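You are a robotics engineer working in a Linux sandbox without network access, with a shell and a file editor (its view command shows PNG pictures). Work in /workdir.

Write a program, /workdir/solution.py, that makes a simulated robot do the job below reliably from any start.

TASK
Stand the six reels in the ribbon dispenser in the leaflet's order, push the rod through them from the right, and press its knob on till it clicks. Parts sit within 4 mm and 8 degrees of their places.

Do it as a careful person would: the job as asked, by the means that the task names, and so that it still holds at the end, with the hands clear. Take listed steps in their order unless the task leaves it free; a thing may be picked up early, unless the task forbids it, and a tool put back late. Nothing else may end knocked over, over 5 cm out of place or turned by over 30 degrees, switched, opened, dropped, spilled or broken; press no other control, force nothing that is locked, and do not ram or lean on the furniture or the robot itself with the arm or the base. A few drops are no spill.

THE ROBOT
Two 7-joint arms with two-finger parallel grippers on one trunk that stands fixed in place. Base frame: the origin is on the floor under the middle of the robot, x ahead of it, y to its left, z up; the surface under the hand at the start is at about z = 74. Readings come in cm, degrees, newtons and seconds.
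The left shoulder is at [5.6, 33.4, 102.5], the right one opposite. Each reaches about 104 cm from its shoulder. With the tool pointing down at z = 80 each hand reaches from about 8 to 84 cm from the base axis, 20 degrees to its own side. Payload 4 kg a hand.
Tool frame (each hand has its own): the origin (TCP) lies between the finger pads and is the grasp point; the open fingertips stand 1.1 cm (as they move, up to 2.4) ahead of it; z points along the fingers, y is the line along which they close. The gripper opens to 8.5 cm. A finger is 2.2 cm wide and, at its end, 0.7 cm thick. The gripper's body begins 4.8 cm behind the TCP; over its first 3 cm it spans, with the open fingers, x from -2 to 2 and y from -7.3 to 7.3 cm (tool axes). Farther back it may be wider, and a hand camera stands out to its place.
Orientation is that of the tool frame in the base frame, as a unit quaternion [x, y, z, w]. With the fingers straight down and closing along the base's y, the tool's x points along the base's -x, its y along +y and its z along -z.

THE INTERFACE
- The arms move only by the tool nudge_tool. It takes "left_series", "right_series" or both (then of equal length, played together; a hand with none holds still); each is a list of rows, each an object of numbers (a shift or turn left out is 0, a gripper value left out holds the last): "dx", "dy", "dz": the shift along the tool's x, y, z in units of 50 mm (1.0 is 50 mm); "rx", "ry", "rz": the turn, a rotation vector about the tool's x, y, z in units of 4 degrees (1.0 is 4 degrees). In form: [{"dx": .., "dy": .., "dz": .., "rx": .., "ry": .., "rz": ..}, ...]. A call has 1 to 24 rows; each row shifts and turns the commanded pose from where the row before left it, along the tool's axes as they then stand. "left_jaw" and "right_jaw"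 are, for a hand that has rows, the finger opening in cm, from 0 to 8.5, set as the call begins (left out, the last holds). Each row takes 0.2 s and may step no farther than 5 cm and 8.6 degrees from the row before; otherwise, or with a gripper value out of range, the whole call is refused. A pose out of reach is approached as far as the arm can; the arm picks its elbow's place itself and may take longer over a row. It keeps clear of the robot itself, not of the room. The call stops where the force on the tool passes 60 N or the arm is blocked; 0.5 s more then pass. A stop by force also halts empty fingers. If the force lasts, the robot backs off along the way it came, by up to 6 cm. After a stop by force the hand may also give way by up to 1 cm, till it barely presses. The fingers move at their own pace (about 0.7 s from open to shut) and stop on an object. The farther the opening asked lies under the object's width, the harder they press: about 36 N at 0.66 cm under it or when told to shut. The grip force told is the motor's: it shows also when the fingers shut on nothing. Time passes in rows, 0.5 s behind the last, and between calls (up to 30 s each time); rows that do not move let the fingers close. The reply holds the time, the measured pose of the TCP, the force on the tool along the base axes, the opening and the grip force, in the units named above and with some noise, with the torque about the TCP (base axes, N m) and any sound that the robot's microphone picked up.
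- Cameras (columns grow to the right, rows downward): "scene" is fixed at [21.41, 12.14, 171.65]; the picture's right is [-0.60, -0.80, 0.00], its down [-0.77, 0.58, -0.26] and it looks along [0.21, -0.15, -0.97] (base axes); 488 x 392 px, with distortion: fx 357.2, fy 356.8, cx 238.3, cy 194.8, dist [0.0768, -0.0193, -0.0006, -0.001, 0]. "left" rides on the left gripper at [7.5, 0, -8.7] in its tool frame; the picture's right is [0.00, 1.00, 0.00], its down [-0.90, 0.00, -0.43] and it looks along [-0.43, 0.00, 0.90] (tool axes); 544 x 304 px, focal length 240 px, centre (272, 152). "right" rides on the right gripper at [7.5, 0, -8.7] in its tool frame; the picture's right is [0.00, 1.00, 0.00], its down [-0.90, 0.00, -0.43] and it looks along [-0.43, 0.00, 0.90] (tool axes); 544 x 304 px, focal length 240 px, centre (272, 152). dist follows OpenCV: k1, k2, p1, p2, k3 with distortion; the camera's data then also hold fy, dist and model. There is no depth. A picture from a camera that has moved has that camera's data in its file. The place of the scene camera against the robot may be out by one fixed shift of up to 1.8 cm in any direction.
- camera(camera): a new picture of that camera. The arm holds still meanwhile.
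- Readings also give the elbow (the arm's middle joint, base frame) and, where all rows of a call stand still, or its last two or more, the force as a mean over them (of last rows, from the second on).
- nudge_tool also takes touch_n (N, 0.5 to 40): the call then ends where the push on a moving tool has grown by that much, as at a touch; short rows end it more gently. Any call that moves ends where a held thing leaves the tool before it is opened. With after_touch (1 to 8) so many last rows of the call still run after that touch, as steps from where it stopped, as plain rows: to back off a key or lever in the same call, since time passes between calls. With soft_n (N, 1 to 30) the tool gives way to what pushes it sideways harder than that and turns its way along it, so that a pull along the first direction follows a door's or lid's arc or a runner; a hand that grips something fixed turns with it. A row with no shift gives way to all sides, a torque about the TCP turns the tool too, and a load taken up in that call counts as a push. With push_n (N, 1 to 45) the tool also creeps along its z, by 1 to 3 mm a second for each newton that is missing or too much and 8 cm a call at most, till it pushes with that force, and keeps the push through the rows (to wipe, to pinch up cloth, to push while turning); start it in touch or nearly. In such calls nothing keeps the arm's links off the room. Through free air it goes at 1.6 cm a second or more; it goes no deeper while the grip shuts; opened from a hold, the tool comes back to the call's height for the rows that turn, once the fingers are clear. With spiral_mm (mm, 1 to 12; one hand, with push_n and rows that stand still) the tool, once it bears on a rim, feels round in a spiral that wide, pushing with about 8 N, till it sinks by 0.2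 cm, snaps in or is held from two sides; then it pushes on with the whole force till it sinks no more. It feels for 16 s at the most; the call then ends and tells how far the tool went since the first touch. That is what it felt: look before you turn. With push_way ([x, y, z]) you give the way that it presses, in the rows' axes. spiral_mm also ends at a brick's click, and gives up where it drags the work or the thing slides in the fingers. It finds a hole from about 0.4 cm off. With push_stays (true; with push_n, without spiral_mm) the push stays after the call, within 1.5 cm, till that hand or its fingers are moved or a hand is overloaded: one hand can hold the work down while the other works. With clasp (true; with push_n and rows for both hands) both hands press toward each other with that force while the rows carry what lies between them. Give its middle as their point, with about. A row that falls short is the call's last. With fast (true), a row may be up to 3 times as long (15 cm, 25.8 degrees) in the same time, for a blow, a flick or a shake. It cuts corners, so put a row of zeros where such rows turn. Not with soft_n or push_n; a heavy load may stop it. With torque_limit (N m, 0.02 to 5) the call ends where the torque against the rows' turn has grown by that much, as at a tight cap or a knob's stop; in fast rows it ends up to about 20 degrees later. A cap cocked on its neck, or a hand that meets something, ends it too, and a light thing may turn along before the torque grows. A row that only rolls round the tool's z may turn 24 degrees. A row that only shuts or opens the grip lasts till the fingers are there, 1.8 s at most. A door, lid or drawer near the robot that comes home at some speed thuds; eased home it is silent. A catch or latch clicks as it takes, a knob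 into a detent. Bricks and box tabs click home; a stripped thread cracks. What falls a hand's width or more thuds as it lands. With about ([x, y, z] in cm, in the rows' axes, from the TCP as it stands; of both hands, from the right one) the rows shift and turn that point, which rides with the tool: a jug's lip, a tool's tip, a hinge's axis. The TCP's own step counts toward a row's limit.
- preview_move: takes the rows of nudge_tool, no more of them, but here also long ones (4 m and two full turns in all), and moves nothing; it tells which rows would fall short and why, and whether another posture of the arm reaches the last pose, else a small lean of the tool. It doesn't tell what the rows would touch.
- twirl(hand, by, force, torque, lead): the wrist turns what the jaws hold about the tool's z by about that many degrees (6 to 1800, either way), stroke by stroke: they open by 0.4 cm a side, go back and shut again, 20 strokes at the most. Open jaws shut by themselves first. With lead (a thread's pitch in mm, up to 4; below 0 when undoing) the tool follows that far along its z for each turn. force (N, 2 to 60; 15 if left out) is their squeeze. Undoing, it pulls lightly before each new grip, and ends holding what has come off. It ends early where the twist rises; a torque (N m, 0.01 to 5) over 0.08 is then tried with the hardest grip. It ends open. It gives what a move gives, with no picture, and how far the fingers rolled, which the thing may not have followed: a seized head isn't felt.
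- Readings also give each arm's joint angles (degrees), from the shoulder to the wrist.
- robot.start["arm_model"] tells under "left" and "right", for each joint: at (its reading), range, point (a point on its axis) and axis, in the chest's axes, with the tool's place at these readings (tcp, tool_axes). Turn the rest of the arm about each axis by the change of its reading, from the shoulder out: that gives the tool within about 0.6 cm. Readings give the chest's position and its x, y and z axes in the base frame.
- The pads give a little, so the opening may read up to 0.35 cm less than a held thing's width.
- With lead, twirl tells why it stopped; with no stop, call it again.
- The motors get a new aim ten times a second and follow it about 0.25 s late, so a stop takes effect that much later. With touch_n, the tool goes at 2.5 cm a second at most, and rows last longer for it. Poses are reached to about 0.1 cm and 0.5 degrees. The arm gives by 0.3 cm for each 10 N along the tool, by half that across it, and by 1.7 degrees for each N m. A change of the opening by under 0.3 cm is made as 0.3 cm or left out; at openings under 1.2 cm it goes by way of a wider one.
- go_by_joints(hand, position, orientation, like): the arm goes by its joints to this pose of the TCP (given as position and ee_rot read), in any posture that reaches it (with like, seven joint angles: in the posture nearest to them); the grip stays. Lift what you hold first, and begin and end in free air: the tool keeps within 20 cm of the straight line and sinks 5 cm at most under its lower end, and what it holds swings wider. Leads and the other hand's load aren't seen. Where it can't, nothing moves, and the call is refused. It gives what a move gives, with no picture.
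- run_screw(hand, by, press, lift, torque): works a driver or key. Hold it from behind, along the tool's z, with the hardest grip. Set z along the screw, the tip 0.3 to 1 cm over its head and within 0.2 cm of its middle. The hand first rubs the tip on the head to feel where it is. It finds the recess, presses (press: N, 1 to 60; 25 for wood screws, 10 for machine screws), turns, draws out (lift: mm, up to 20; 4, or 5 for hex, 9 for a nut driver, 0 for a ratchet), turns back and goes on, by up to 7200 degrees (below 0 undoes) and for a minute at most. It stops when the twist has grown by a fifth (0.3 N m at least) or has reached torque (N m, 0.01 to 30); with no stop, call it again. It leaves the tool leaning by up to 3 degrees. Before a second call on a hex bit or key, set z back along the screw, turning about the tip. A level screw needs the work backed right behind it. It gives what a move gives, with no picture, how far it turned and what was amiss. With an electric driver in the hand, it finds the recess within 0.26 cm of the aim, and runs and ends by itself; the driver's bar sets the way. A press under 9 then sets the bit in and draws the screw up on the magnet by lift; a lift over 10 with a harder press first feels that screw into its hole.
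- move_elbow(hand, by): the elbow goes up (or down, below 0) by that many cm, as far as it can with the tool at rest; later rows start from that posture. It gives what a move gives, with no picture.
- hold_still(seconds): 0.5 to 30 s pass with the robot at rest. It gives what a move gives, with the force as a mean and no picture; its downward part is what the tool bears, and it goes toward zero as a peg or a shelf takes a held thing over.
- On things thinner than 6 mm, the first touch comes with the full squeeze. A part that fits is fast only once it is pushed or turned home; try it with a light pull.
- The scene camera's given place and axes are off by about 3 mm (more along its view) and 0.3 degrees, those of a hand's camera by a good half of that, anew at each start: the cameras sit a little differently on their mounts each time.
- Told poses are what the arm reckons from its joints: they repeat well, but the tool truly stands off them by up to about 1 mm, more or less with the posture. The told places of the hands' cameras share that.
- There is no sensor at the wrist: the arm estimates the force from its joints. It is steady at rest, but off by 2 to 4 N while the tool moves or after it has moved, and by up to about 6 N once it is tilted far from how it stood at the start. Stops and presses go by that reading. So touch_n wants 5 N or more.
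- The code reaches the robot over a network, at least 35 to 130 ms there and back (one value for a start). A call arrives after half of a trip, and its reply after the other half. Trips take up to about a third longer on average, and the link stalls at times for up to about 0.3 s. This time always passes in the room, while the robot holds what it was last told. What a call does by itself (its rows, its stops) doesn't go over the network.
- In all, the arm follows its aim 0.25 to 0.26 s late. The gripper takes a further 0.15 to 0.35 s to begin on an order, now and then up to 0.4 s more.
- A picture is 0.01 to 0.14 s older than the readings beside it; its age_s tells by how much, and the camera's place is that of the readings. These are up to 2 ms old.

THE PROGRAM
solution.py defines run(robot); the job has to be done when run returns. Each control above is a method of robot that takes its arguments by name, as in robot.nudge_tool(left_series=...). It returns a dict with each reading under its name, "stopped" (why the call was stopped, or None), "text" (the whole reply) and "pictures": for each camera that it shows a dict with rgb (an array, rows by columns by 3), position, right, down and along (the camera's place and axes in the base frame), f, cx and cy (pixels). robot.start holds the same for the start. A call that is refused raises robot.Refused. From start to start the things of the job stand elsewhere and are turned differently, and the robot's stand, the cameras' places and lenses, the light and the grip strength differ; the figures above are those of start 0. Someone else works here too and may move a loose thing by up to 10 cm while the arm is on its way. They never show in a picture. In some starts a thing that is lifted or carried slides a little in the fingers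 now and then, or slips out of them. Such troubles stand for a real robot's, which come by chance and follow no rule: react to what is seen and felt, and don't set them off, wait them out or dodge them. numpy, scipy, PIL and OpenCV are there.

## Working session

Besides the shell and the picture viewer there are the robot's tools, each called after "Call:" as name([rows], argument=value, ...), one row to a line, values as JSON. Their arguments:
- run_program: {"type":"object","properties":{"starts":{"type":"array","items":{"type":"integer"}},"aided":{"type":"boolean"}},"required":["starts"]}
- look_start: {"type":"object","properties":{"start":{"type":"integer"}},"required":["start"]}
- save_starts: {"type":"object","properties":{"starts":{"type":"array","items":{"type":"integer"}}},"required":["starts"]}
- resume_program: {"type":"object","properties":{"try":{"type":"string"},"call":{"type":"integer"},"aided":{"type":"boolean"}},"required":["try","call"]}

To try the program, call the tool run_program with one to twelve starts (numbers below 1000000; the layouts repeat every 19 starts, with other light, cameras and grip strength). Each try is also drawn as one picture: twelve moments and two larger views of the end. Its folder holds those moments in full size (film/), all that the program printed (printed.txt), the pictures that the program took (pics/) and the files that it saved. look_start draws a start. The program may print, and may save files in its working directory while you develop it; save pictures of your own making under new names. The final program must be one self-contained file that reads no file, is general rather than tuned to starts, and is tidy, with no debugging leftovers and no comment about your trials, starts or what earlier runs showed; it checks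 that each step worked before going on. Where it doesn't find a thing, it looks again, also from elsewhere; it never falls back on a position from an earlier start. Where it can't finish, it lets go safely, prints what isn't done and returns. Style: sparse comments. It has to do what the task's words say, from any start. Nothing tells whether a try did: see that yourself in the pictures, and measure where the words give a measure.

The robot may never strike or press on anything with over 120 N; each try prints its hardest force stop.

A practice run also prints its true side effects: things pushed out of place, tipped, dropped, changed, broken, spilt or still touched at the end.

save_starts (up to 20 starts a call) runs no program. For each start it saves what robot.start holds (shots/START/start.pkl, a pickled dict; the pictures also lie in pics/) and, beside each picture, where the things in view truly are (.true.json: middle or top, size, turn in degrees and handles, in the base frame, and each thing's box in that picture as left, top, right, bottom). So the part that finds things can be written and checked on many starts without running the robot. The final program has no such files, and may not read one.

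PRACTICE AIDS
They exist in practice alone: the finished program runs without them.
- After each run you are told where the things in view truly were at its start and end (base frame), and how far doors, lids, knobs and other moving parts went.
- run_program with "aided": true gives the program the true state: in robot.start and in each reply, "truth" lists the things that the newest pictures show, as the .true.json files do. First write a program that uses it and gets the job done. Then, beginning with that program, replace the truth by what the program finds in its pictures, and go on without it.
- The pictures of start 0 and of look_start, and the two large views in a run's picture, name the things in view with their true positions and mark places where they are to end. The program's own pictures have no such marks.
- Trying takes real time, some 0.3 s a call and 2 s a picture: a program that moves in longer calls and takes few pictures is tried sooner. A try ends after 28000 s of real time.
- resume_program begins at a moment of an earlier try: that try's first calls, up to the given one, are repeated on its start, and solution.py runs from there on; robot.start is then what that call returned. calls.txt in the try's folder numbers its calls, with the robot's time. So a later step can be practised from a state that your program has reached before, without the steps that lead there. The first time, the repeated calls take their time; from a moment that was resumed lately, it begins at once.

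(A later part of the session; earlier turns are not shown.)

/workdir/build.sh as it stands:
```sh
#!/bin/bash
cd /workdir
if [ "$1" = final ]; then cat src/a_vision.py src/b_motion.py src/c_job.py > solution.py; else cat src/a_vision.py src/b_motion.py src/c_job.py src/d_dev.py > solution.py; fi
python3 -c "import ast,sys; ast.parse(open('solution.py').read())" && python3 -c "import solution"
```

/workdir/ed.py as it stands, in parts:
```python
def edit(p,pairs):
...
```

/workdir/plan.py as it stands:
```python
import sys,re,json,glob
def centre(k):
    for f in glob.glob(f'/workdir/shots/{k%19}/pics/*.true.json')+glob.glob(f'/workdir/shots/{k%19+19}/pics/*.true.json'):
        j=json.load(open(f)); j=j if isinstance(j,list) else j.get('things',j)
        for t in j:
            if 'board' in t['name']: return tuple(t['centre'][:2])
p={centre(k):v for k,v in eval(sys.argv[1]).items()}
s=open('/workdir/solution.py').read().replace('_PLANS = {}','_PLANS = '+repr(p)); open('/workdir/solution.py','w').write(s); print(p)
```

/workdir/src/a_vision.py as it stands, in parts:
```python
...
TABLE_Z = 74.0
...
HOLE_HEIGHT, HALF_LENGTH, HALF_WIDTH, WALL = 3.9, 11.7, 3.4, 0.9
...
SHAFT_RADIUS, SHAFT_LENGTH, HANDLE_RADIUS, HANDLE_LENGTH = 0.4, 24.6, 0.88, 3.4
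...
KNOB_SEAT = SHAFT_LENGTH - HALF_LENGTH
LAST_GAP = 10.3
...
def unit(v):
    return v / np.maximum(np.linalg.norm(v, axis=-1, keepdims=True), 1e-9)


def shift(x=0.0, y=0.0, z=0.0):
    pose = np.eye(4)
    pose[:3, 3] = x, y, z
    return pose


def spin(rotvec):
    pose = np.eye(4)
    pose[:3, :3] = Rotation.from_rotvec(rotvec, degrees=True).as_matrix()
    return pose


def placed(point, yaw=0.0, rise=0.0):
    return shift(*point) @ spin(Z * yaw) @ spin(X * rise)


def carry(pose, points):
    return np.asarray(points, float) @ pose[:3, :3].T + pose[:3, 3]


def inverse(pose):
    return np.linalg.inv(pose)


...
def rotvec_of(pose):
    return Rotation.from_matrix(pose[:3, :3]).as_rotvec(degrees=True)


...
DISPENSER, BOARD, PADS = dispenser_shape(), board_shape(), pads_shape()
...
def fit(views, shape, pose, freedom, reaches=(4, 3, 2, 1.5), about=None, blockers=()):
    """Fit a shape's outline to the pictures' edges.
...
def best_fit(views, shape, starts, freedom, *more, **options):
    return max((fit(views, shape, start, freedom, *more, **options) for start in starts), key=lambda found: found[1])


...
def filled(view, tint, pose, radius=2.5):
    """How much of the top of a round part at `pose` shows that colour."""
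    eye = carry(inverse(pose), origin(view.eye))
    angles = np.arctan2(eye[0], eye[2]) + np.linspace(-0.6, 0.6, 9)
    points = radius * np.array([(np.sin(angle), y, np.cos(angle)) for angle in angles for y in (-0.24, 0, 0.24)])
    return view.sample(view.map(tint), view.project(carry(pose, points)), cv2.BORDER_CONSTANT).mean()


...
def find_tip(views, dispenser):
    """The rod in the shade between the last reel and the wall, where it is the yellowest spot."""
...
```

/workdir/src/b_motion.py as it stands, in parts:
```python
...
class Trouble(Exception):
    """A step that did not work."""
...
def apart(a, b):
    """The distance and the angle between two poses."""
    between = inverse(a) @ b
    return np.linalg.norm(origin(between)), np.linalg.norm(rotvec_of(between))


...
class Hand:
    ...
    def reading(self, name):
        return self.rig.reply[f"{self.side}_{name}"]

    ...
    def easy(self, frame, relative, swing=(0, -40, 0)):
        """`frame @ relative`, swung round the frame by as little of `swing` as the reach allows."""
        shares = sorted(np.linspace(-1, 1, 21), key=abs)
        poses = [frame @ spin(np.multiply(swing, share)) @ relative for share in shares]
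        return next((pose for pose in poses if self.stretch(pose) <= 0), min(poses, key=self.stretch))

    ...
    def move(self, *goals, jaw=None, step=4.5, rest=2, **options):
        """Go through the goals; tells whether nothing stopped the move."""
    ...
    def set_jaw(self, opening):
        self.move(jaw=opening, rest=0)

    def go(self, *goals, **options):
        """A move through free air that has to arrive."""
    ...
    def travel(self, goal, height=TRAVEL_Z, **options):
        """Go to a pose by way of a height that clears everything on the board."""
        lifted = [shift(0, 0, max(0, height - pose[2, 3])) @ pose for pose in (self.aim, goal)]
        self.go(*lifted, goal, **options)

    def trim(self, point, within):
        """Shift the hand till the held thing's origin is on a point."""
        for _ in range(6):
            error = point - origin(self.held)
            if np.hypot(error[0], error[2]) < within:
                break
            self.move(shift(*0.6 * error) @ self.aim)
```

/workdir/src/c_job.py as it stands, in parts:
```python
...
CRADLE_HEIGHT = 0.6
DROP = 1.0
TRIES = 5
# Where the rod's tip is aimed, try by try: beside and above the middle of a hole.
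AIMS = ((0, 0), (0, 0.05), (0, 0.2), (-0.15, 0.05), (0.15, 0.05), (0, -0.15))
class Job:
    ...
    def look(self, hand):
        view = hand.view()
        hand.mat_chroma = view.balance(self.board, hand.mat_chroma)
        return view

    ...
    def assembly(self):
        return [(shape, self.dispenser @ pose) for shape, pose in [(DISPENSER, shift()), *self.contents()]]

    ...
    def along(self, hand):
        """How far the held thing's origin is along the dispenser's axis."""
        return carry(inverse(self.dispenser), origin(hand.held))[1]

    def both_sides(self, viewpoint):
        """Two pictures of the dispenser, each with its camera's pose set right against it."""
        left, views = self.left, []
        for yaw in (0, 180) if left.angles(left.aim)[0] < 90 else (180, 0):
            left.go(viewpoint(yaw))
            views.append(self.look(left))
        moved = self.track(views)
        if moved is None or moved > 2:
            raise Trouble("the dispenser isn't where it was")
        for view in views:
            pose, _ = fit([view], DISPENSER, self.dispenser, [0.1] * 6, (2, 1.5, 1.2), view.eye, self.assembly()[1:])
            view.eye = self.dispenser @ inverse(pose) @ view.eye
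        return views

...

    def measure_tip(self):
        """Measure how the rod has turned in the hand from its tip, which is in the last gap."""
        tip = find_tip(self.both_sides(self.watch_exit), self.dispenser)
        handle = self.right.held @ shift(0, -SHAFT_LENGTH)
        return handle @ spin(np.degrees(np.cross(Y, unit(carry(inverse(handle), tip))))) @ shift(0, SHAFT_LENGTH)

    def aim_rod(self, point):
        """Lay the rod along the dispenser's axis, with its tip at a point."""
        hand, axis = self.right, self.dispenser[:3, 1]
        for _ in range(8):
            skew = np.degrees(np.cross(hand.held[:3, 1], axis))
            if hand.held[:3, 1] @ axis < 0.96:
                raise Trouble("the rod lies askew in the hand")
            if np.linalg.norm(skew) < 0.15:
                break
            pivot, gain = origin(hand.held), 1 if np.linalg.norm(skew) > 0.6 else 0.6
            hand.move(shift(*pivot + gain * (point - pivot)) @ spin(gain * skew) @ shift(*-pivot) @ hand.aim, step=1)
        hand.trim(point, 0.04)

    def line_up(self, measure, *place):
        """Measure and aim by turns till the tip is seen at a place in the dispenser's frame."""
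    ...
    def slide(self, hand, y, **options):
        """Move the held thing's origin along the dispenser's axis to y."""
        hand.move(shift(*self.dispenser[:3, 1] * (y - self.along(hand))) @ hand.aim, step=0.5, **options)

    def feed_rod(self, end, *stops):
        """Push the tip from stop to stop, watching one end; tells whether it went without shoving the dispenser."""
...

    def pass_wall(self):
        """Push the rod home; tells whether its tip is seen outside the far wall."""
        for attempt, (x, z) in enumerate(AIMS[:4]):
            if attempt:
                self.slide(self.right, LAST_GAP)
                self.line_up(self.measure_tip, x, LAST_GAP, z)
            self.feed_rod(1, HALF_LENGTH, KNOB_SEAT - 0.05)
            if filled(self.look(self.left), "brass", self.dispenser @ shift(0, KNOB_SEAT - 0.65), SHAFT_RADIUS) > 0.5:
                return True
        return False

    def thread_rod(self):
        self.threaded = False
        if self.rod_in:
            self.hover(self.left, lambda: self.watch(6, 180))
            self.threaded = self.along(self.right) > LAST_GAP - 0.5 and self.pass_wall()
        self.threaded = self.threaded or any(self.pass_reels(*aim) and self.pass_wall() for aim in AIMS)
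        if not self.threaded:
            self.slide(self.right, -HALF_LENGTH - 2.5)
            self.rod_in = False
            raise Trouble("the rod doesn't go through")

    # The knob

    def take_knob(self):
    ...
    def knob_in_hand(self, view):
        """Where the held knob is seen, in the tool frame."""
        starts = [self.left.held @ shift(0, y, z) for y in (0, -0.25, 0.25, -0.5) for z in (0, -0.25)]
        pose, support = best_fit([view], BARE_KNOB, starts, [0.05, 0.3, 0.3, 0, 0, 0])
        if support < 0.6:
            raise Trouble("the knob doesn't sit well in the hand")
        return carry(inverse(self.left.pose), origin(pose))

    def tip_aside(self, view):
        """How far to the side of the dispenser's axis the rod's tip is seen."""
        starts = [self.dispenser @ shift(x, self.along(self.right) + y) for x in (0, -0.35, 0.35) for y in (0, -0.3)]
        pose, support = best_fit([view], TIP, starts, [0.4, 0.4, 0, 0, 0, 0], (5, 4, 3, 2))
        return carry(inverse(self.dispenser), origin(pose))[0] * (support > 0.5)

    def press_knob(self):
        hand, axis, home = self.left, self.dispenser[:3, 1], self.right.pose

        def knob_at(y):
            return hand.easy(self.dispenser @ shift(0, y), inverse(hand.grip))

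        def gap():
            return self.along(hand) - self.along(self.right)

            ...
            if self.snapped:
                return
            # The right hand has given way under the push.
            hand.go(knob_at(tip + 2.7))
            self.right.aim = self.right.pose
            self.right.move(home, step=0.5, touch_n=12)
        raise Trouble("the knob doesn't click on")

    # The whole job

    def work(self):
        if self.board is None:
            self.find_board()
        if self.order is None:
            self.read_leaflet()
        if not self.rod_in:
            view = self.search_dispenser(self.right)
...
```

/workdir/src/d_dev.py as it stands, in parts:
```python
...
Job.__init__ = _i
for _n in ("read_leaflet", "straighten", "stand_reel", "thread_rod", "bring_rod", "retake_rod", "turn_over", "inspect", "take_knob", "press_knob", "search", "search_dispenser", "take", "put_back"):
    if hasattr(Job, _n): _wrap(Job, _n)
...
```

```bash
cd /workdir && cat > e23.py <<'E'
from ed import edit
edit('src/c_job.py',[
("""        for view in views:
            pose, _ = fit([view], DISPENSER, self.dispenser, [0.1] * 6, (2, 1.5, 1.2), view.eye, self.assembly()[1:])
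            view.eye""","""        starts = [self.dispenser @ shift(x, y) for x in np.linspace(-0.45, 0.45, 7) for y in (-0.08, 0.08)]
        for view in views:
            pose, _ = best_fit([view], DISPENSER, starts, [0.1] * 6, (2, 1.5, 1.2), view.eye, self.assembly()[1:])
            view.eye"""),
(("    def measure_tip(self):","        for _ in range(8):"),'''    def measure_tip(self):
        """Measure the held rod from its tip, which is in the last gap."""
        tip = find_tip(self.both_sides(self.watch_exit), self.dispenser)
        x, y, z = carry(inverse(self.dispenser), tip) - ENTRY
        slant = placed(ENTRY, *np.degrees([-x / y, z / y]))
        roll = spin(Y * rotvec_of(inverse(self.dispenser) @ self.right.held))
        return self.dispenser @ slant @ shift(0, self.along(self.right) - ENTRY[1]) @ roll

    def aim_rod(self, point):
        """Bring the rod's tip to a point, along the dispenser's axis or from the hole that it is in."""
        hand = self.right
        axis = unit(point - carry(self.dispenser, ENTRY)) if self.rod_in else self.dispenser[:3, 1]
'''),
(("    def pass_wall(self):","    def thread_rod(self):"),'''    def pass_wall(self):
        """Push the rod home; tells whether its tip is seen outside the far wall."""
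        for attempt, (x, z) in enumerate(AIMS[:4]):
            if attempt:
                self.slide(self.right, LAST_GAP)
                self.line_up(self.measure_tip, x, LAST_GAP, z)
            home = self.feed_rod(1, HALF_LENGTH, KNOB_SEAT - 0.05)
            if filled(self.look(self.left), "brass", self.dispenser @ shift(0, KNOB_SEAT - 0.65), SHAFT_RADIUS) > 0.5:
                if not home:
                    self.ease_rod()
                    self.feed_rod(1, KNOB_SEAT - 0.05)
                return True
        return False

    def ease_rod(self):
        """Free a rod that binds in the holes by gripping it afresh."""
        hand = self.right
        hand.move(hand.pose)
        rod, hand.load = hand.held, None
        hand.set_jaw(2 * HANDLE_RADIUS + 0.8)
        hand.set_jaw(2 * HANDLE_RADIUS - 0.8)
        hand.load, hand.grip = "rod", inverse(hand.pose) @ rod

'''),
(("    def press_knob(self):","    # The whole job"),'''    def push_knob(self):
        """Push the knob against the rod, which the right hand holds, till it clicks or resists too much."""
        hand, axis, start = self.left, self.dispenser[:3, 1], self.left.aim
        self.rig.heard.clear()
        while (not self.snapped and np.dot(hand.reading("force"), axis) < 32 and apart(start, hand.aim)[0] < 5
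               and self.along(hand) > self.along(self.right) - 1):
            hand.move(shift(*-0.4 * axis) @ hand.aim, step=0.25)
            self.snapped = any("snap" in sound or "click" in sound for sound in self.rig.heard)
        hand.move(start, step=0.5)

    def press_knob(self):
        hand, home, tip = self.left, self.right.pose, self.along(self.right)

        def knob_at(y):
            return hand.easy(self.dispenser @ shift(0, y), inverse(hand.grip))

        self.take_knob()
        seen_at = self.knob_in_hand(self.look(hand))
        hand.travel(knob_at(KNOB_SEAT + 4), height=TABLE_Z + 12, step=3)
        for x, z in ((0, 0.1), (0, 0.3), (0, -0.1), (0, 0.5), (0, -0.3), (0.2, 0.1), (-0.2, 0.1)):
            hand.go(knob_at(tip + 2.7))
            if apart(self.right.pose, home)[0] > 0.15:
                self.right.aim = self.right.pose
                self.right.move(home, step=0.5, touch_n=12)
            view = self.look(hand)
            slid = self.knob_in_hand(view) - seen_at
            if np.linalg.norm(slid) > 0.14:
                hand.grip, seen_at = shift(*slid) @ hand.grip, seen_at + slid
            x += self.tip_aside(view)
            hand.go(knob_at(tip + 1.7))
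            hand.trim(carry(self.dispenser, (x, tip + 1.7, z)), 0.04)
            self.slide(hand, tip + 0.25, touch_n=6)
            if self.along(hand) < max(self.along(self.right) + 0.65, KNOB_SEAT + 0.25):
                self.push_knob()
            if self.snapped:
                return
        raise Trouble("the knob doesn't click on")

'''),
("DROP = 1.0\n","DROP = 1.0\nENTRY = Y * (WALL / 2 - HALF_LENGTH)\n")])
edit('src/d_dev.py',[('"take_knob", "press_knob",','"take_knob", "press_knob", "push_knob", "ease_rod",')])
E
python3 e23.py; ./build.sh && python3 plan.py "{77:[('skew',0,(0.4,0.2),0)],78:[('skew',0,(0,0.45),0)],79:[('skew',0,(-0.2,-0.45),0)]}"
```

```text
{(40.9, -7.2): [('skew', 0, (0.4, 0.2), 0)], (44.1, -12.4): [('skew', 0, (0, 0.45), 0)], (36.7, -9.6): [('skew', 0, (-0.2, -0.45), 0)]}
```

Call:
run_program(starts=[102,77,78,79], aided=true)

```text
start 102: the program ran to its end; ended at 361 s after 212 calls; force stops 0; side effects: none; picture: runs/059_start102/film.png
truly, at the start (base frame, cm): ribbon dispenser middle [75.5, -11.8, 77.3], turned -99.0 degrees; white tulle reel middle [56.6, -37.2, 77.3], turned 1.0 degrees; teal tulle reel middle [56.2, 7.6, 77.3], turned 1.0 degrees; yellow satin reel middle [56.7, -42.4, 77.3], turned 1.0 degrees; pink lace reel middle [56.3, -2.8, 77.3], turned 1.0 degrees; brown velvet reel middle [56.6, -32.0, 77.3], turned 1.0 degrees; purple satin reel middle [56.3, 2.4, 77.3], turned 1.0 degrees; dispenser rod middle [64.3, -21.8, 76.6], turned -179.0 degrees; rod knob middle [64.0, 2.7, 76.2], turned 160.0 degrees; reel project board middle [65.8, -17.4, 75.3], turned -89.0 degrees
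truly, at the end (base frame, cm): ribbon dispenser middle [72.3, -14.1, 77.3], turned -90.0 degrees; white tulle reel middle [72.1, -5.5, 78.4], turned -180.0 degrees; teal tulle reel middle [72.1, -9.0, 78.5], turned -180.0 degrees; yellow satin reel middle [72.1, -12.3, 78.5], turned -180.0 degrees; pink lace reel middle [72.4, -15.8, 78.5], turned 0.0 degrees; brown velvet reel middle [72.4, -19.3, 78.5], turned 0.0 degrees; purple satin reel middle [72.4, -22.6, 78.5], turned 0.0 degrees; dispenser rod middle [72.3, -15.2, 78.4], turned -180.0 degrees; rod knob middle [72.2, -1.2, 78.4], turned -180.0 degrees
211: Done.
GOOD knob-rod 14.0 cpu 17 views 50 END snapped

start 77: the program ran to its end; ended at 394 s after 242 calls; force stops 0; side effects: none; picture: runs/059_start77/film.png
truly, at the start (base frame, cm): ribbon dispenser middle [51.8, -5.6, 77.3], turned 88.0 degrees; white tulle reel middle [32.1, -27.3, 77.3], turned 2.0 degrees; teal tulle reel middle [30.9, 17.5, 77.3], turned 2.0 degrees; yellow satin reel middle [32.2, -32.5, 77.3], turned 2.0 degrees; pink lace reel middle [31.1, 7.1, 77.3], turned 2.0 degrees; brown velvet reel middle [31.9, -22.1, 77.3], turned 2.0 degrees; purple satin reel middle [31.0, 12.3, 77.3], turned 2.0 degrees; dispenser rod middle [39.4, -11.7, 76.6], turned -178.0 degrees; rod knob middle [38.7, 12.8, 76.2], turned 161.0 degrees; reel project board middle [40.9, -7.2, 75.3], turned -88.0 degrees; dispenser leaflet middle [74.3, 3.0, 87.3], turned -96.0 degrees
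truly, at the end (base frame, cm): ribbon dispenser middle [51.2, -5.3, 77.3], turned -89.0 degrees; white tulle reel middle [51.2, 3.2, 78.4], turned 1.0 degrees; teal tulle reel middle [51.3, -0.2, 78.4], turned 1.0 degrees; yellow satin reel middle [51.1, -3.5, 78.5], turned -179.0 degrees; pink lace reel middle [51.3, -6.9, 78.5], turned 1.0 degrees; brown velvet reel middle [51.1, -10.5, 78.4], turned -179.0 degrees; purple satin reel middle [51.4, -13.7, 78.5], turned 1.0 degrees; dispenser rod middle [51.1, -6.5, 78.4], turned -179.0 degrees; rod knob middle [51.0, 7.5, 78.4], turned -179.0 degrees
162: SKEW 0.40 0.20
241: Done.
GOOD knob-rod 14.0 cpu 16 views 56 END snapped

start 78: the program ran to its end; ended at 395 s after 229 calls; force stops 0; side effects: none; picture: runs/059_start78/film.png
truly, at the start (base frame, cm): ribbon dispenser middle [49.3, -11.3, 77.3], turned 90.0 degrees; white tulle reel middle [34.3, -32.0, 77.3], turned -1.0 degrees; teal tulle reel middle [35.2, 12.8, 77.3], turned -1.0 degrees; yellow satin reel middle [34.2, -37.2, 77.3], turned -1.0 degrees; pink lace reel middle [35.0, 2.4, 77.3], turned -1.0 degrees; brown velvet reel middle [34.4, -26.8, 77.3], turned -1.0 degrees; purple satin reel middle [35.1, 7.6, 77.3], turned -1.0 degrees; dispenser rod middle [42.4, -16.7, 76.6], turned 179.0 degrees; rod knob middle [42.8, 7.7, 76.2], turned 159.0 degrees; reel project board middle [44.1, -12.4, 75.3], turned -91.0 degrees; dispenser leaflet middle [72.8, -13.2, 87.3], turned -90.0 degrees
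truly, at the end (base frame, cm): ribbon dispenser middle [50.6, -10.6, 77.3], turned -91.0 degrees; white tulle reel middle [50.6, -2.2, 78.4], turned -1.0 degrees; teal tulle reel middle [50.5, -5.5, 78.4], turned 179.0 degrees; yellow satin reel middle [50.7, -8.9, 78.4], turned -1.0 degrees; pink lace reel middle [50.7, -12.3, 78.4], turned -1.0 degrees; brown velvet reel middle [50.3, -15.8, 78.4], turned 179.0 degrees; purple satin reel middle [50.6, -19.2, 78.4], turned -1.0 degrees; dispenser rod middle [50.5, -11.8, 78.4], turned 179.0 degrees; rod knob middle [50.7, 2.2, 78.4], turned 179.0 degrees
162: SKEW 0 0.45
228: Done.
GOOD knob-rod 14.0 cpu 18 views 56 END snapped

start 79: the program ran to its end; ended at 393 s after 237 calls; force stops 0; side effects: none; picture: runs/059_start79/film.png
truly, at the start (base frame, cm): ribbon dispenser middle [46.7, -5.3, 77.3], turned 75.0 degrees; white tulle reel middle [27.0, -29.3, 77.3], turned -1.0 degrees; teal tulle reel middle [27.7, 15.5, 77.3], turned -1.0 degrees; yellow satin reel middle [27.0, -34.5, 77.3], turned -1.0 degrees; pink lace reel middle [27.5, 5.1, 77.3], turned -1.0 degrees; brown velvet reel middle [27.1, -24.1, 77.3], turned -1.0 degrees; purple satin reel middle [27.6, 10.3, 77.3], turned -1.0 degrees; dispenser rod middle [35.0, -14.0, 76.6], turned 179.0 degrees; rod knob middle [35.3, 10.5, 76.2], turned 159.0 degrees; reel project board middle [36.7, -9.6, 75.3], turned -91.0 degrees; dispenser leaflet middle [67.8, -19.9, 87.3], turned -93.0 degrees
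truly, at the end (base frame, cm): ribbon dispenser middle [43.8, -5.7, 77.3], turned -91.0 degrees; white tulle reel middle [43.9, 2.8, 78.5], turned 179.0 degrees; teal tulle reel middle [44.0, -0.6, 78.4], turned -1.0 degrees; yellow satin reel middle [43.8, -4.0, 78.5], turned 179.0 degrees; pink lace reel middle [43.8, -7.4, 78.5], turned -1.0 degrees; brown velvet reel middle [43.5, -10.8, 78.4], turned 179.0 degrees; purple satin reel middle [43.7, -14.2, 78.4], turned -1.0 degrees; dispenser rod middle [43.7, -6.8, 78.4], turned 179.0 degrees; rod knob middle [44.0, 7.2, 78.4], turned 179.0 degrees
25: Setback: the dispenser has slipped out of the right hand.
162: SKEW -0.20 -0.45
236: Done.
GOOD knob-rod 14.0 cpu 19 views 57 END snapped
```

```bash
cd /workdir && for s in 102 77 78 79; do echo == $s; awk '/thread_rod/{f=1} f' runs/059_start$s/log.txt | grep -v "follow_disp\|find_disp\|shove\|knob_in_hand\|set_jaw\|put_back" | cut -c1-150; done | head -120
```

```text
== 102
[125] thread_rod
   measure_rod [  0.08 -14.1    0.11] yaw 0.0 rise 0.3
   measure_rod [  0.03 -12.63  -0.05] yaw 0.0 rise 0.0
   slide right -10.70 -10.73 (0.30, -0.20, 1.70)
   feed_rod (-1, -10.70) True -10.74 [ 72.28 -14.19  78.43] TRUE [72.3, -14.2, 77.3] -90.0 0
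   slide right -4 -3.96 (-0.50, -1.30, -1.20)
   slide right 3 3.06 (-1.60, -0.50, 0.40)
   slide right 10.30 10.35 (0.20, -2.50, -1.50)
   feed_rod (1, -4, 3, 10.30) True 10.27 [ 72.28 -14.14  78.43] TRUE [72.2, -14.2, 77.4] -90.0 0
   slide right 11.70 11.73 (-0.70, -0.90, -2.40)
   slide right 12.85 12.77 (0.10, -3.10, -1.00)
   feed_rod (1, 11.70, 12.85) True 12.70 [ 72.28 -14.06  78.43] TRUE [72.2, -14.2, 77.4] -90.0 0
   filled v42 brass 1.00
[164] press_knob
[164] take_knob
   spot v43 knob [63.95  3.05 75.63] yaw -4.6 rise 90.0 TRUE [64.0, 2.7, 76.2] 160.0 93
[170] take left knob
   tip_aside -0.06
      !185 ["stopped in row 4 (left hand): the force on the tool changed by as much as was asked; the commanded pose now lies on the row's line, as fa
   slide left 12.95 13.47 (-1.60, -0.40, 0.70)
   tip_aside -0.02
   slide left 12.95 13.05 (1.50, 0.60, -0.60)
[193] push_knob
      !198 ['heard: snap'] [37.7, 68.1, 26.8, 37.9, -19.9, 67.0, -113.7] [4.7, 57.2, 17.7, 65.0, -36.4, 57.4, -65.1]
[205] inspect
   filled v49 white 0.79
   filled v49 teal 1.00
   filled v49 yellow 1.00
   filled v49 pink 1.00
   filled v49 brown 1.00
   filled v49 purple 1.00
   filled v49 brown 1.00
   filled v49 red 0.73
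Done.
== 77
[121] thread_rod
   measure_rod [ -0.17 -14.2    0.42] yaw 0.2 rise 1.0
   measure_rod [  0.08 -12.37   0.03] yaw -0.2 rise 0.1
   slide right -10.70 -10.74 (-0.10, -2.40, 0.20)
   feed_rod (-1, -10.70) True -10.74 [51.15 -5.69 78.42] TRUE [51.1, -5.7, 77.3] -89.0 0
   slide right -4 -3.95 (2.10, -3.20, 0.50)
   slide right 3 2.97 (-0.40, -1.40, 1.50)
   slide right 10.30 10.18 (1.20, -2.80, 4.10)
   feed_rod (1, -4, 3, 10.30) True 10.19 [51.15 -5.66 78.42] TRUE [51.1, -5.7, 77.3] -89.0 0
SKEW 0.40 0.20
   slide right 11.70 11.37 (1.20, -7.40, 5.20)
   feed_rod (1, 11.70, 12.85) False 10.92 [51.14 -5.2  78.42] TRUE [51.2, -5.2, 77.3] -89.0 0
   filled v41 brass 0.00
   slide right 10.30 10.67 (2.10, 0.40, 5.30)
   measure_tip [ 0.36 10.61  0.76] yaw -0.9 rise 2.0 believed [ 0.37 10.62  0.14] TRUE [51.4, -8.7, 78.7] -172.0 88
   measure_tip [ 0.02 10.34  0.18] yaw -0.0 rise 0.5 believed [ 0.   10.34  0.06] TRUE [51.2, -9.0, 78.5] -177.0 90
   slide right 11.70 11.66 (2.20, -0.80, 1.90)
   slide right 12.85 12.86 (1.90, -0.30, 0.50)
   feed_rod (1, 11.70, 12.85) True 12.86 [51.15 -5.22 78.42] TRUE [51.2, -5.2, 77.3] -89.0 0
   filled v49 brass 0.92
[202] press_knob
[202] take_knob
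   spot v50 knob [38.64 13.1  75.62] yaw -20.4 rise 90.0 TRUE [38.7, 12.8, 76.2] 161.0 93
[208] take left knob
   tip_aside 0.00
   slide left 13.11 13.18 (-0.50, 1.50, 0.60)
[223] push_knob
      !228 ['heard: snap'] [56.7, 51.2, 46.9, 90.2, -41.6, 57.6, -88.6] [17.4, 39.6, 13.7, 103.5, -33.0, 41.0, -70.6]
[235] inspect
   filled v55 white 1.00
   filled v55 teal 1.00
   filled v55 yellow 1.00
   filled v55 pink 1.00
   filled v55 brown 1.00
   filled v55 purple 1.00
   filled v55 brown 1.00
   filled v55 red 0.76
Done.
== 78
[123] thread_rod
   measure_rod [  0.03 -14.12   0.11] yaw 0.1 rise 0.7
   measure_rod [ -0.09 -12.47  -0.1 ] yaw 0.1 rise -0.1
   slide right -10.70 -10.71 (-0.30, -0.10, 0.20)
   feed_rod (-1, -10.70) True -10.71 [ 50.49 -11.31  78.38] TRUE [50.5, -11.3, 77.3] -91.0 0
   slide right -4 -4.06 (-1.10, 0.50, 1.00)
   slide right 3 3.06 (-1.60, -0.90, 0.70)
   slide right 10.30 10.37 (-0.10, -0.40, -0.30)
   feed_rod (1, -4, 3, 10.30) True 10.37 [ 50.49 -11.3   78.38] TRUE [50.5, -11.3, 77.3] -91.0 0
SKEW 0 0.45
   slide right 11.70 11.58 (0.00, -3.20, -1.00)
   feed_rod (1, 11.70, 12.85) False 10.81 [ 50.5  -10.52  78.38] TRUE [50.5, -10.6, 77.3] -91.0 0
   filled v41 brass 0.00
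   slide right 10.30 10.51 (0.00, 1.30, -0.70)
   measure_tip [ 0.01 10.52  0.72] yaw -0.0 rise 1.9 believed [-0.01 10.54  0.6 ] TRUE [50.5, -14.1, 78.7] -174.0 89
   measure_tip [ 0.01 10.29  0.  ] yaw -0.0 rise 0.0 believed [-0.03 10.29  0.07] TRUE [50.5, -14.3, 78.4] 178.0 90
   slide right 11.70 11.81 (-1.20, -0.10, 0.30)
   slide right 12.85 12.83 (-1.10, -0.30, -0.70)
   feed_rod (1, 11.70, 12.85) True 12.84 [ 50.53 -10.54  78.38] TRUE [50.5, -10.6, 77.3] -91.0 0
   filled v49 brass 1.00
[191] press_knob
[191] take_knob
   spot v50 knob [42.74  8.   75.58] yaw -10.8 rise 90.0 TRUE [42.8, 7.7, 76.2] 159.0 93
[197] take left knob
   tip_aside -0.00
   slide left 13.09 13.04 (1.90, -0.50, 2.50)
[210] push_knob
      !215 ['heard: snap'] [59.0, 52.8, 44.5, 84.2, -39.3, 59.7, -95.2] [2.0, 38.0, 2.7, 106.5, -26.0, 38.2, -70.0]
[222] inspect
   filled v55 white 1.00
   filled v55 teal 1.00
   filled v55 yellow 1.00
   filled v55 pink 1.00
   filled v55 brown 1.00
   filled v55 purple 1.00
   filled v55 brown 1.00
   filled v55 red 0.77
Done.
== 79
[122] thread_rod
   measure_rod [  0.03 -14.41  -0.09] yaw -0.3 rise -0.2
   measure_rod [ -0.04 -12.44  -0.12] yaw -0.0 rise -0.3
   slide right -10.70 -10.74 (1.40, 1.20, 0.30)
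   feed_rod (-1, -10.70) True -10.75 [43.78 -6.19 78.4 ] TRUE [43.7, -6.2, 77.3] -91.0 0
   slide right -4 -4.02 (-0.70, 0.40, 0.80)
```

```bash
cd /workdir && cp -r src src_v10 && ./build.sh && python3 plan.py "{260:[('spoil','left',dict(gain=1.7),0)],261:[('spoil','right',dict(gain=1.7),0)],262:[('spoil','right',dict(gain=0.4,noise=2),0)],263:[('spoil','left',dict(blur=1.2),0)],264:[('spoil','right',dict(blur=1.2),0)],265:[('spoil','left',dict(noise=7),0),('spoil','right',dict(noise=7),0)],266:[('spoil','left',dict(gain=(1.2,1,0.75)),0),('spoil','right',dict(gain=(0.8,1,1.25)),0)],267:[('rod',0.0,0.5,'lose')],268:[('rod',-11.5,0.3,'lose')],269:[('knob',2,0.5,0)],270:[('rod',11.0,0.5,'lose')]}" >/dev/null
```

```text
(no output)
```

Call:
run_program(starts=[260,261,262,263,264,265,266,267,268,269,270], aided=true)

```text
start 260: the program ran to its end; ended at 264 s after 186 calls; force stops 0; side effects: none; picture: runs/060_start260/film.png
truly, at the start (base frame, cm): ribbon dispenser middle [47.1, -2.3, 77.3], turned -79.0 degrees; white tulle reel middle [27.1, -27.3, 77.3], turned -3.0 degrees; teal tulle reel middle [29.5, 17.4, 77.3], turned -3.0 degrees; yellow satin reel middle [26.8, -32.5, 77.3], turned -3.0 degrees; pink lace reel middle [28.9, 7.0, 77.3], turned -3.0 degrees; brown velvet reel middle [27.4, -22.2, 77.3], turned -3.0 degrees; purple satin reel middle [29.2, 12.2, 77.3], turned -3.0 degrees; dispenser rod middle [35.7, -12.4, 76.6], turned 177.0 degrees; rod knob middle [36.9, 12.1, 76.2], turned 157.0 degrees; reel project board middle [37.5, -8.1, 75.3], turned -93.0 degrees; dispenser leaflet middle [66.3, 2.7, 87.3], turned -92.0 degrees
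truly, at the end (base frame, cm): ribbon dispenser middle [47.1, -2.4, 77.3], turned -93.0 degrees; white tulle reel middle [47.5, 6.1, 78.4], turned 177.0 degrees; teal tulle reel middle [47.4, 2.7, 78.5], turned -5.0 degrees; pink lace reel middle [28.9, 7.0, 77.3], turned -3.0 degrees; brown velvet reel middle [27.4, -22.2, 77.3], turned -3.0 degrees; purple satin reel middle [29.2, 12.2, 77.3], turned -3.0 degrees; dispenser rod middle [35.7, -12.4, 76.6], turned 177.0 degrees; rod knob middle [36.9, 12.1, 76.2], turned 157.0 degrees
60: Setback: the yellow reel has slipped out of the right hand.
90: Setback: can't find the yellow reel.
120: Setback: can't find the yellow reel.
150: Setback: can't find the yellow reel.
180: Setback: can't find the yellow reel.
185: Not done: the reel for slot 3, the reel for slot 4, the reel for slot 5, the reel for slot 6, the rod, the knob.
BAD knob-rod 24.53 cpu 29 views 71 END NOT DONE

start 261: the program ran to its end; ended at 393 s after 222 calls; force stops 0; side effects: none; picture: runs/060_start261/film.png
truly, at the start (base frame, cm): ribbon dispenser middle [56.0, -11.1, 77.3], turned -90.0 degrees; white tulle reel middle [37.8, -34.5, 77.3], turned 0.0 degrees; teal tulle reel middle [37.6, 10.3, 77.3], turned 0.0 degrees; yellow satin reel middle [37.8, -39.7, 77.3], turned 0.0 degrees; pink lace reel middle [37.6, -0.1, 77.3], turned 0.0 degrees; brown velvet reel middle [37.7, -29.3, 77.3], turned 0.0 degrees; purple satin reel middle [37.6, 5.1, 77.3], turned 0.0 degrees; dispenser rod middle [45.5, -19.1, 76.6], turned -180.0 degrees; rod knob middle [45.3, 5.4, 76.2], turned 160.0 degrees; reel project board middle [47.1, -14.7, 75.3], turned -90.0 degrees; dispenser leaflet middle [79.1, -8.7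, 87.3], turned -95.0 degrees
truly, at the end (base frame, cm): ribbon dispenser middle [56.0, -11.2, 77.3], turned -90.0 degrees; white tulle reel middle [56.1, -2.7, 78.4], turned 0.0 degrees; teal tulle reel middle [56.1, -6.0, 78.4], turned 0.0 degrees; yellow satin reel middle [56.2, -9.4, 78.4], turned 0.0 degrees; pink lace reel middle [56.2, -12.9, 78.4], turned 0.0 degrees; brown velvet reel middle [56.2, -16.3, 78.4], turned 0.0 degrees; purple satin reel middle [56.2, -19.8, 78.4], turned 0.0 degrees; dispenser rod middle [56.0, -12.3, 78.4], turned -180.0 degrees; rod knob middle [55.9, 1.7, 78.4], turned -180.0 degrees
37: Setback: lost sight of the dispenser.
221: Done.
GOOD knob-rod 14.0 cpu 61 views 63 END snapped

start 262: the program ran to its end; ended at 325 s after 192 calls; force stops 0; side effects: none; picture: runs/060_start262/film.png
truly, at the start (base frame, cm): ribbon dispenser middle [48.5, -13.7, 77.3], turned -104.0 degrees; white tulle reel middle [27.4, -36.3, 77.3], turned -3.0 degrees; teal tulle reel middle [29.5, 8.4, 77.3], turned -3.0 degrees; yellow satin reel middle [27.2, -41.5, 77.3], turned -3.0 degrees; pink lace reel middle [29.0, -1.9, 77.3], turned -3.0 degrees; brown velvet reel middle [27.7, -31.1, 77.3], turned -3.0 degrees; purple satin reel middle [29.2, 3.3, 77.3], turned -3.0 degrees; dispenser rod middle [35.9, -21.3, 76.6], turned 177.0 degrees; rod knob middle [36.9, 3.2, 76.2], turned 157.0 degrees; reel project board middle [37.7, -17.0, 75.3], turned -93.0 degrees; dispenser leaflet middle [70.3, -9.7, 87.3], turned -81.0 degrees
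truly, at the end (base frame, cm): ribbon dispenser middle [47.9, -13.8, 77.3], turned -93.0 degrees; white tulle reel middle [48.2, -5.4, 78.4], turned 178.0 degrees; teal tulle reel middle [48.3, -8.7, 78.5], turned -3.0 degrees; yellow satin reel middle [47.9, -12.1, 78.4], turned 177.0 degrees; pink lace reel middle [48.0, -15.5, 78.5], turned -3.0 degrees; brown velvet reel middle [47.6, -18.9, 78.5], turned 177.0 degrees; purple satin reel middle [47.6, -22.3, 78.5], turned -3.0 degrees; dispenser rod middle [47.8, -15.0, 78.4], turned 177.0 degrees; rod knob middle [48.5, -1.0, 78.4], turned 177.0 degrees
191: Done.
GOOD knob-rod 14.02 cpu 12 views 49 END snapped

start 263: the program ran to its end; ended at 349 s after 201 calls; force stops 0; side effects: none; picture: runs/060_start263/film.png
truly, at the start (base frame, cm): ribbon dispenser middle [61.9, -2.2, 77.3], turned -108.0 degrees; white tulle reel middle [44.5, -33.4, 77.3], turned -1.0 degrees; teal tulle reel middle [45.1, 11.4, 77.3], turned -1.0 degrees; yellow satin reel middle [44.4, -38.6, 77.3], turned -1.0 degrees; pink lace reel middle [45.0, 1.0, 77.3], turned -1.0 degrees; brown velvet reel middle [44.6, -28.2, 77.3], turned -1.0 degrees; purple satin reel middle [45.1, 6.2, 77.3], turned -1.0 degrees; dispenser rod middle [52.5, -18.1, 76.6], turned 179.0 degrees; rod knob middle [52.8, 6.3, 76.2], turned 159.0 degrees; reel project board middle [54.1, -13.8, 75.3], turned -91.0 degrees; dispenser leaflet middle [84.0, -11.4, 87.3], turned -91.0 degrees
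truly, at the end (base frame, cm): ribbon dispenser middle [62.1, -3.4, 77.3], turned -91.0 degrees; white tulle reel middle [62.3, 5.2, 78.5], turned -1.0 degrees; teal tulle reel middle [62.3, 1.8, 78.5], turned -1.0 degrees; yellow satin reel middle [62.0, -1.7, 78.5], turned 179.0 degrees; pink lace reel middle [61.9, -5.0, 78.5], turned 179.0 degrees; brown velvet reel middle [61.8, -8.5, 78.4], turned 179.0 degrees; purple satin reel middle [62.1, -11.9, 78.5], turned -1.0 degrees; dispenser rod middle [62.1, -4.6, 78.4], turned 179.0 degrees; rod knob middle [62.3, 9.4, 78.4], turned 179.0 degrees
200: Done.
GOOD knob-rod 14.0 cpu 19 views 49 END snapped

start 264: the program ran to its end; ended at 405 s after 235 calls; force stops 0; side effects: none; picture: runs/060_start264/film.png
truly, at the start (base frame, cm): ribbon dispenser middle [47.1, -8.7, 77.3], turned 108.0 degrees; white tulle reel middle [26.4, -36.2, 77.3], turned -3.0 degrees; teal tulle reel middle [29.1, 8.5, 77.3], turned -3.0 degrees; yellow satin reel middle [26.1, -41.4, 77.3], turned -3.0 degrees; pink lace reel middle [28.5, -1.8, 77.3], turned -3.0 degrees; brown velvet reel middle [26.7, -31.0, 77.3], turned -3.0 degrees; purple satin reel middle [28.8, 3.3, 77.3], turned -3.0 degrees; dispenser rod middle [35.1, -21.3, 76.6], turned 177.0 degrees; rod knob middle [36.5, 3.1, 76.2], turned 156.0 degrees; reel project board middle [37.0, -17.0, 75.3], turned -93.0 degrees; dispenser leaflet middle [70.9, -8.9, 87.3], turned -79.0 degrees
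truly, at the end (base frame, cm): ribbon dispenser middle [47.3, -8.1, 77.3], turned -93.0 degrees; white tulle reel middle [47.6, 0.4, 78.5], turned 177.0 degrees; teal tulle reel middle [47.5, -3.0, 78.5], turned -3.0 degrees; yellow satin reel middle [47.2, -6.5, 78.4], turned 177.0 degrees; pink lace reel middle [47.3, -9.8, 78.5], turned -3.0 degrees; brown velvet reel middle [47.0, -13.3, 78.5], turned 177.0 degrees; purple satin reel middle [47.0, -16.7, 78.4], turned -3.0 degrees; dispenser rod middle [47.2, -9.4, 78.4], turned 177.0 degrees; rod knob middle [48.0, 4.6, 78.4], turned 177.0 degrees
234: Done.
GOOD knob-rod 14.02 cpu 33 views 56 END snapped

start 265: the program ran to its end; ended at 288 s after 186 calls; force stops 0; side effects: none; picture: runs/060_start265/film.png
truly, at the start (base frame, cm): ribbon dispenser middle [63.6, -10.9, 77.3], turned -90.0 degrees; white tulle reel middle [41.1, -38.1, 77.3], turned -3.0 degrees; teal tulle reel middle [43.1, 6.6, 77.3], turned -3.0 degrees; yellow satin reel middle [40.9, -43.3, 77.3], turned -3.0 degrees; pink lace reel middle [42.6, -3.7, 77.3], turned -3.0 degrees; brown velvet reel middle [41.3, -32.9, 77.3], turned -3.0 degrees; purple satin reel middle [42.8, 1.4, 77.3], turned -3.0 degrees; dispenser rod middle [49.6, -23.1, 76.6], turned 177.0 degrees; rod knob middle [50.5, 1.4, 76.2], turned 157.0 degrees; reel project board middle [51.3, -18.7, 75.3], turned -93.0 degrees; dispenser leaflet middle [85.0, -16.2, 87.3], turned -91.0 degrees
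truly, at the end (base frame, cm): ribbon dispenser middle [63.6, -10.9, 77.3], turned -90.0 degrees; white tulle reel middle [63.7, -2.4, 78.5], turned -1.0 degrees; teal tulle reel middle [43.1, 6.6, 77.3], turned -3.0 degrees; yellow satin reel middle [40.9, -43.3, 77.3], turned -3.0 degrees; pink lace reel middle [42.6, -3.7, 77.3], turned -3.0 degrees; brown velvet reel middle [41.3, -32.9, 77.3], turned -3.0 degrees; purple satin reel middle [42.8, 1.4, 77.3], turned -3.0 degrees; dispenser rod middle [49.6, -23.1, 76.6], turned 177.0 degrees; rod knob middle [50.5, 1.4, 76.2], turned 157.0 degrees
35: Setback: the white reel doesn't stand in its slot.
75: Setback: can't find the white reel.
115: Setback: can't find the white reel.
147: Setback: can't find the white reel.
179: Setback: can't find the white reel.
185: Not done: the reel for slot 1, the reel for slot 2, the reel for slot 3, the reel for slot 4, the reel for slot 5, the reel for slot 6, the rod, the knob.
BAD knob-rod 24.52 cpu 43 views 77 END NOT DONE

start 266: the program ran to its end; ended at 330 s after 193 calls; force stops 0; side effects: none; picture: runs/060_start266/film.png
truly, at the start (base frame, cm): ribbon dispenser middle [55.4, -5.5, 77.3], turned -90.0 degrees; white tulle reel middle [37.1, -28.8, 77.3], turned 0.0 degrees; teal tulle reel middle [37.1, 16.0, 77.3], turned 0.0 degrees; yellow satin reel middle [37.1, -34.0, 77.3], turned 0.0 degrees; pink lace reel middle [37.1, 5.6, 77.3], turned 0.0 degrees; brown velvet reel middle [37.1, -23.6, 77.3], turned 0.0 degrees; purple satin reel middle [37.1, 10.8, 77.3], turned 0.0 degrees; dispenser rod middle [44.9, -13.4, 76.6], turned -180.0 degrees; rod knob middle [44.8, 11.0, 76.2], turned 160.0 degrees; reel project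 board middle [46.4, -9.0, 75.3], turned -90.0 degrees; dispenser leaflet middle [80.2, -8.1, 87.3], turned -92.0 degrees
truly, at the end (base frame, cm): ribbon dispenser middle [55.4, -5.6, 77.3], turned -90.0 degrees; white tulle reel middle [55.6, 2.9, 78.5], turned 0.0 degrees; teal tulle reel middle [55.6, -0.5, 78.5], turned 0.0 degrees; yellow satin reel middle [55.3, -3.9, 78.5], turned 180.0 degrees; pink lace reel middle [55.6, -7.3, 78.4], turned 0.0 degrees; brown velvet reel middle [55.5, -10.6, 78.5], turned 0.0 degrees; purple satin reel middle [55.6, -14.0, 78.4], turned 0.0 degrees; dispenser rod middle [55.4, -6.8, 78.4], turned 180.0 degrees; rod knob middle [55.4, 7.3, 78.4], turned 180.0 degrees
192: Done.
GOOD knob-rod 14.1 cpu 18 views 49 END snapped

start 267: the program ran to its end; ended at 509 s after 286 calls; force stops 0; side effects: none; picture: runs/060_start267/film.png
truly, at the start (base frame, cm): ribbon dispenser middle [51.8, -5.6, 77.3], turned 88.0 degrees; white tulle reel middle [32.1, -27.3, 77.3], turned 2.0 degrees; teal tulle reel middle [30.9, 17.5, 77.3], turned 2.0 degrees; yellow satin reel middle [32.2, -32.5, 77.3], turned 2.0 degrees; pink lace reel middle [31.1, 7.1, 77.3], turned 2.0 degrees; brown velvet reel middle [31.9, -22.1, 77.3], turned 2.0 degrees; purple satin reel middle [31.0, 12.3, 77.3], turned 2.0 degrees; dispenser rod middle [39.4, -11.7, 76.6], turned -178.0 degrees; rod knob middle [38.7, 12.8, 76.2], turned 161.0 degrees; reel project board middle [40.9, -7.2, 75.3], turned -88.0 degrees; dispenser leaflet middle [74.3, 3.0, 87.3], turned -96.0 degrees
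truly, at the end (base frame, cm): ribbon dispenser middle [50.9, -5.7, 77.3], turned -88.0 degrees; white tulle reel middle [50.8, 2.8, 78.5], turned 2.0 degrees; teal tulle reel middle [50.7, -0.6, 78.5], turned 2.0 degrees; yellow satin reel middle [50.7, -4.0, 78.5], turned -178.0 degrees; pink lace reel middle [51.1, -7.4, 78.4], turned 2.0 degrees; brown velvet reel middle [50.9, -10.8, 78.4], turned -178.0 degrees; purple satin reel middle [51.3, -14.1, 78.5], turned 2.0 degrees; dispenser rod middle [50.9, -6.9, 78.4], turned -178.0 degrees; rod knob middle [50.5, 7.1, 78.4], turned -178.0 degrees
49: Setback: the teal reel has slipped out of the right hand.
178: DROP rod [50.73  0.09 78.29] yaw 1.7 rise -0.1
180: Setback: emulated loss.
285: Done.
GOOD knob-rod 14.01 cpu 27 views 67 END snapped

start 268: the program ran to its end; ended at 403 s after 241 calls; force stops 0; side effects: none; picture: runs/060_start268/film.png
truly, at the start (base frame, cm): ribbon dispenser middle [49.3, -11.3, 77.3], turned 90.0 degrees; white tulle reel middle [34.3, -32.0, 77.3], turned -1.0 degrees; teal tulle reel middle [35.2, 12.8, 77.3], turned -1.0 degrees; yellow satin reel middle [34.3, -37.2, 77.3], turned -1.0 degrees; pink lace reel middle [35.0, 2.4, 77.3], turned -1.0 degrees; brown velvet reel middle [34.4, -26.8, 77.3], turned -1.0 degrees; purple satin reel middle [35.1, 7.6, 77.3], turned -1.0 degrees; dispenser rod middle [42.4, -16.7, 76.6], turned 179.0 degrees; rod knob middle [42.8, 7.7, 76.2], turned 159.0 degrees; reel project board middle [44.1, -12.4, 75.3], turned -91.0 degrees; dispenser leaflet middle [72.8, -13.1, 87.3], turned -90.0 degrees
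truly, at the end (base frame, cm): ribbon dispenser middle [50.8, -11.3, 77.3], turned -91.0 degrees; white tulle reel middle [50.9, -2.8, 78.5], turned 179.0 degrees; teal tulle reel middle [51.0, -6.3, 78.5], turned -1.0 degrees; yellow satin reel middle [50.7, -9.7, 78.5], turned 179.0 degrees; pink lace reel middle [50.9, -13.1, 78.5], turned -1.0 degrees; brown velvet reel middle [50.8, -16.5, 78.4], turned -1.0 degrees; purple satin reel middle [50.7, -19.8, 78.5], turned -1.0 degrees; dispenser rod middle [50.8, -12.5, 78.4], turned 179.0 degrees; rod knob middle [51.1, 1.6, 78.4], turned 179.0 degrees
154: DROP rod [ 50.5  -21.09  78.47] yaw -1.2 rise 0.0
156: Setback: emulated loss.
240: Done.
GOOD knob-rod 14.1 cpu 13 views 57 END snapped

start 269: the program ran to its end; ended at 416 s after 245 calls; force stops 0; side effects: none; picture: runs/060_start269/film.png
truly, at the start (base frame, cm): ribbon dispenser middle [46.7, -5.4, 77.3], turned 75.0 degrees; white tulle reel middle [27.0, -29.3, 77.3], turned -1.0 degrees; teal tulle reel middle [27.7, 15.5, 77.3], turned -1.0 degrees; yellow satin reel middle [26.9, -34.5, 77.3], turned -1.0 degrees; pink lace reel middle [27.5, 5.1, 77.3], turned -1.0 degrees; brown velvet reel middle [27.1, -24.1, 77.3], turned -1.0 degrees; purple satin reel middle [27.6, 10.3, 77.3], turned -1.0 degrees; dispenser rod middle [35.0, -14.0, 76.6], turned 179.0 degrees; rod knob middle [35.3, 10.5, 76.2], turned 159.0 degrees; dispenser leaflet middle [67.8, -19.9, 87.3], turned -93.0 degrees; reel project board middle [36.7, -9.6, 75.3], turned -91.0 degrees
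truly, at the end (base frame, cm): ribbon dispenser middle [46.8, -5.5, 77.3], turned -91.0 degrees; white tulle reel middle [46.8, 3.0, 78.4], turned 178.0 degrees; teal tulle reel middle [47.0, -0.4, 78.4], turned -1.0 degrees; yellow satin reel middle [46.6, -3.9, 78.5], turned 179.0 degrees; pink lace reel middle [46.8, -7.2, 78.5], turned -1.0 degrees; brown velvet reel middle [46.5, -10.7, 78.4], turned 179.0 degrees; purple satin reel middle [46.8, -14.0, 78.5], turned -1.0 degrees; dispenser rod middle [46.7, -6.7, 78.4], turned 179.0 degrees; rod knob middle [46.9, 7.3, 78.4], turned 179.0 degrees
190: DROP knob [46.95 10.67 78.35] yaw -0.9 rise -0.2
192: Setback: the knob has slipped out of the left hand.
244: Done.
GOOD knob-rod 14.0 cpu 16 views 62 END snapped

start 270: the program ran to its end; ended at 348 s after 214 calls; force stops 0; side effects: none; picture: runs/060_start270/film.png
truly, at the start (base frame, cm): ribbon dispenser middle [48.4, -22.6, 77.3], turned -90.0 degrees; white tulle reel middle [28.2, -35.4, 77.3], turned -2.0 degrees; teal tulle reel middle [30.1, 9.4, 77.3], turned -2.0 degrees; yellow satin reel middle [28.0, -40.6, 77.3], turned -2.0 degrees; pink lace reel middle [29.7, -1.0, 77.3], turned -2.0 degrees; brown velvet reel middle [28.5, -30.2, 77.3], turned -2.0 degrees; purple satin reel middle [29.9, 4.2, 77.3], turned -2.0 degrees; dispenser rod middle [36.7, -20.3, 76.6], turned 178.0 degrees; rod knob middle [37.6, 4.1, 76.2], turned 157.0 degrees; dispenser leaflet middle [67.4, -25.7, 87.3], turned -89.0 degrees; reel project board middle [38.4, -16.0, 75.3], turned -92.0 degrees
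truly, at the end (base frame, cm): ribbon dispenser middle [48.4, -22.7, 77.3], turned -90.0 degrees; white tulle reel middle [48.4, -14.1, 78.5], turned 179.0 degrees; teal tulle reel middle [48.3, -17.6, 78.5], turned -179.0 degrees; yellow satin reel middle [48.4, -21.0, 78.5], turned 1.0 degrees; pink lace reel middle [48.3, -24.3, 78.5], turned -179.0 degrees; brown velvet reel middle [48.4, -27.8, 78.4], turned 180.0 degrees; purple satin reel middle [48.2, -31.2, 78.5], turned -180.0 degrees; dispenser rod middle [48.4, -49.4, 75.0], turned 179.0 degrees; rod knob middle [37.6, 4.1, 76.2], turned 157.0 degrees
123: DROP rod [ 48.4  -35.24  78.41] yaw -0.4 rise -0.1
125: Setback: emulated loss.
147: Setback: can't find the rod.
167: Setback: can't find the rod.
187: Setback: can't find the rod.
207: Setback: can't find the rod.
213: Not done: the rod, the knob.
BAD knob-rod 54.59 cpu 20 views 66 END NOT DONE
```

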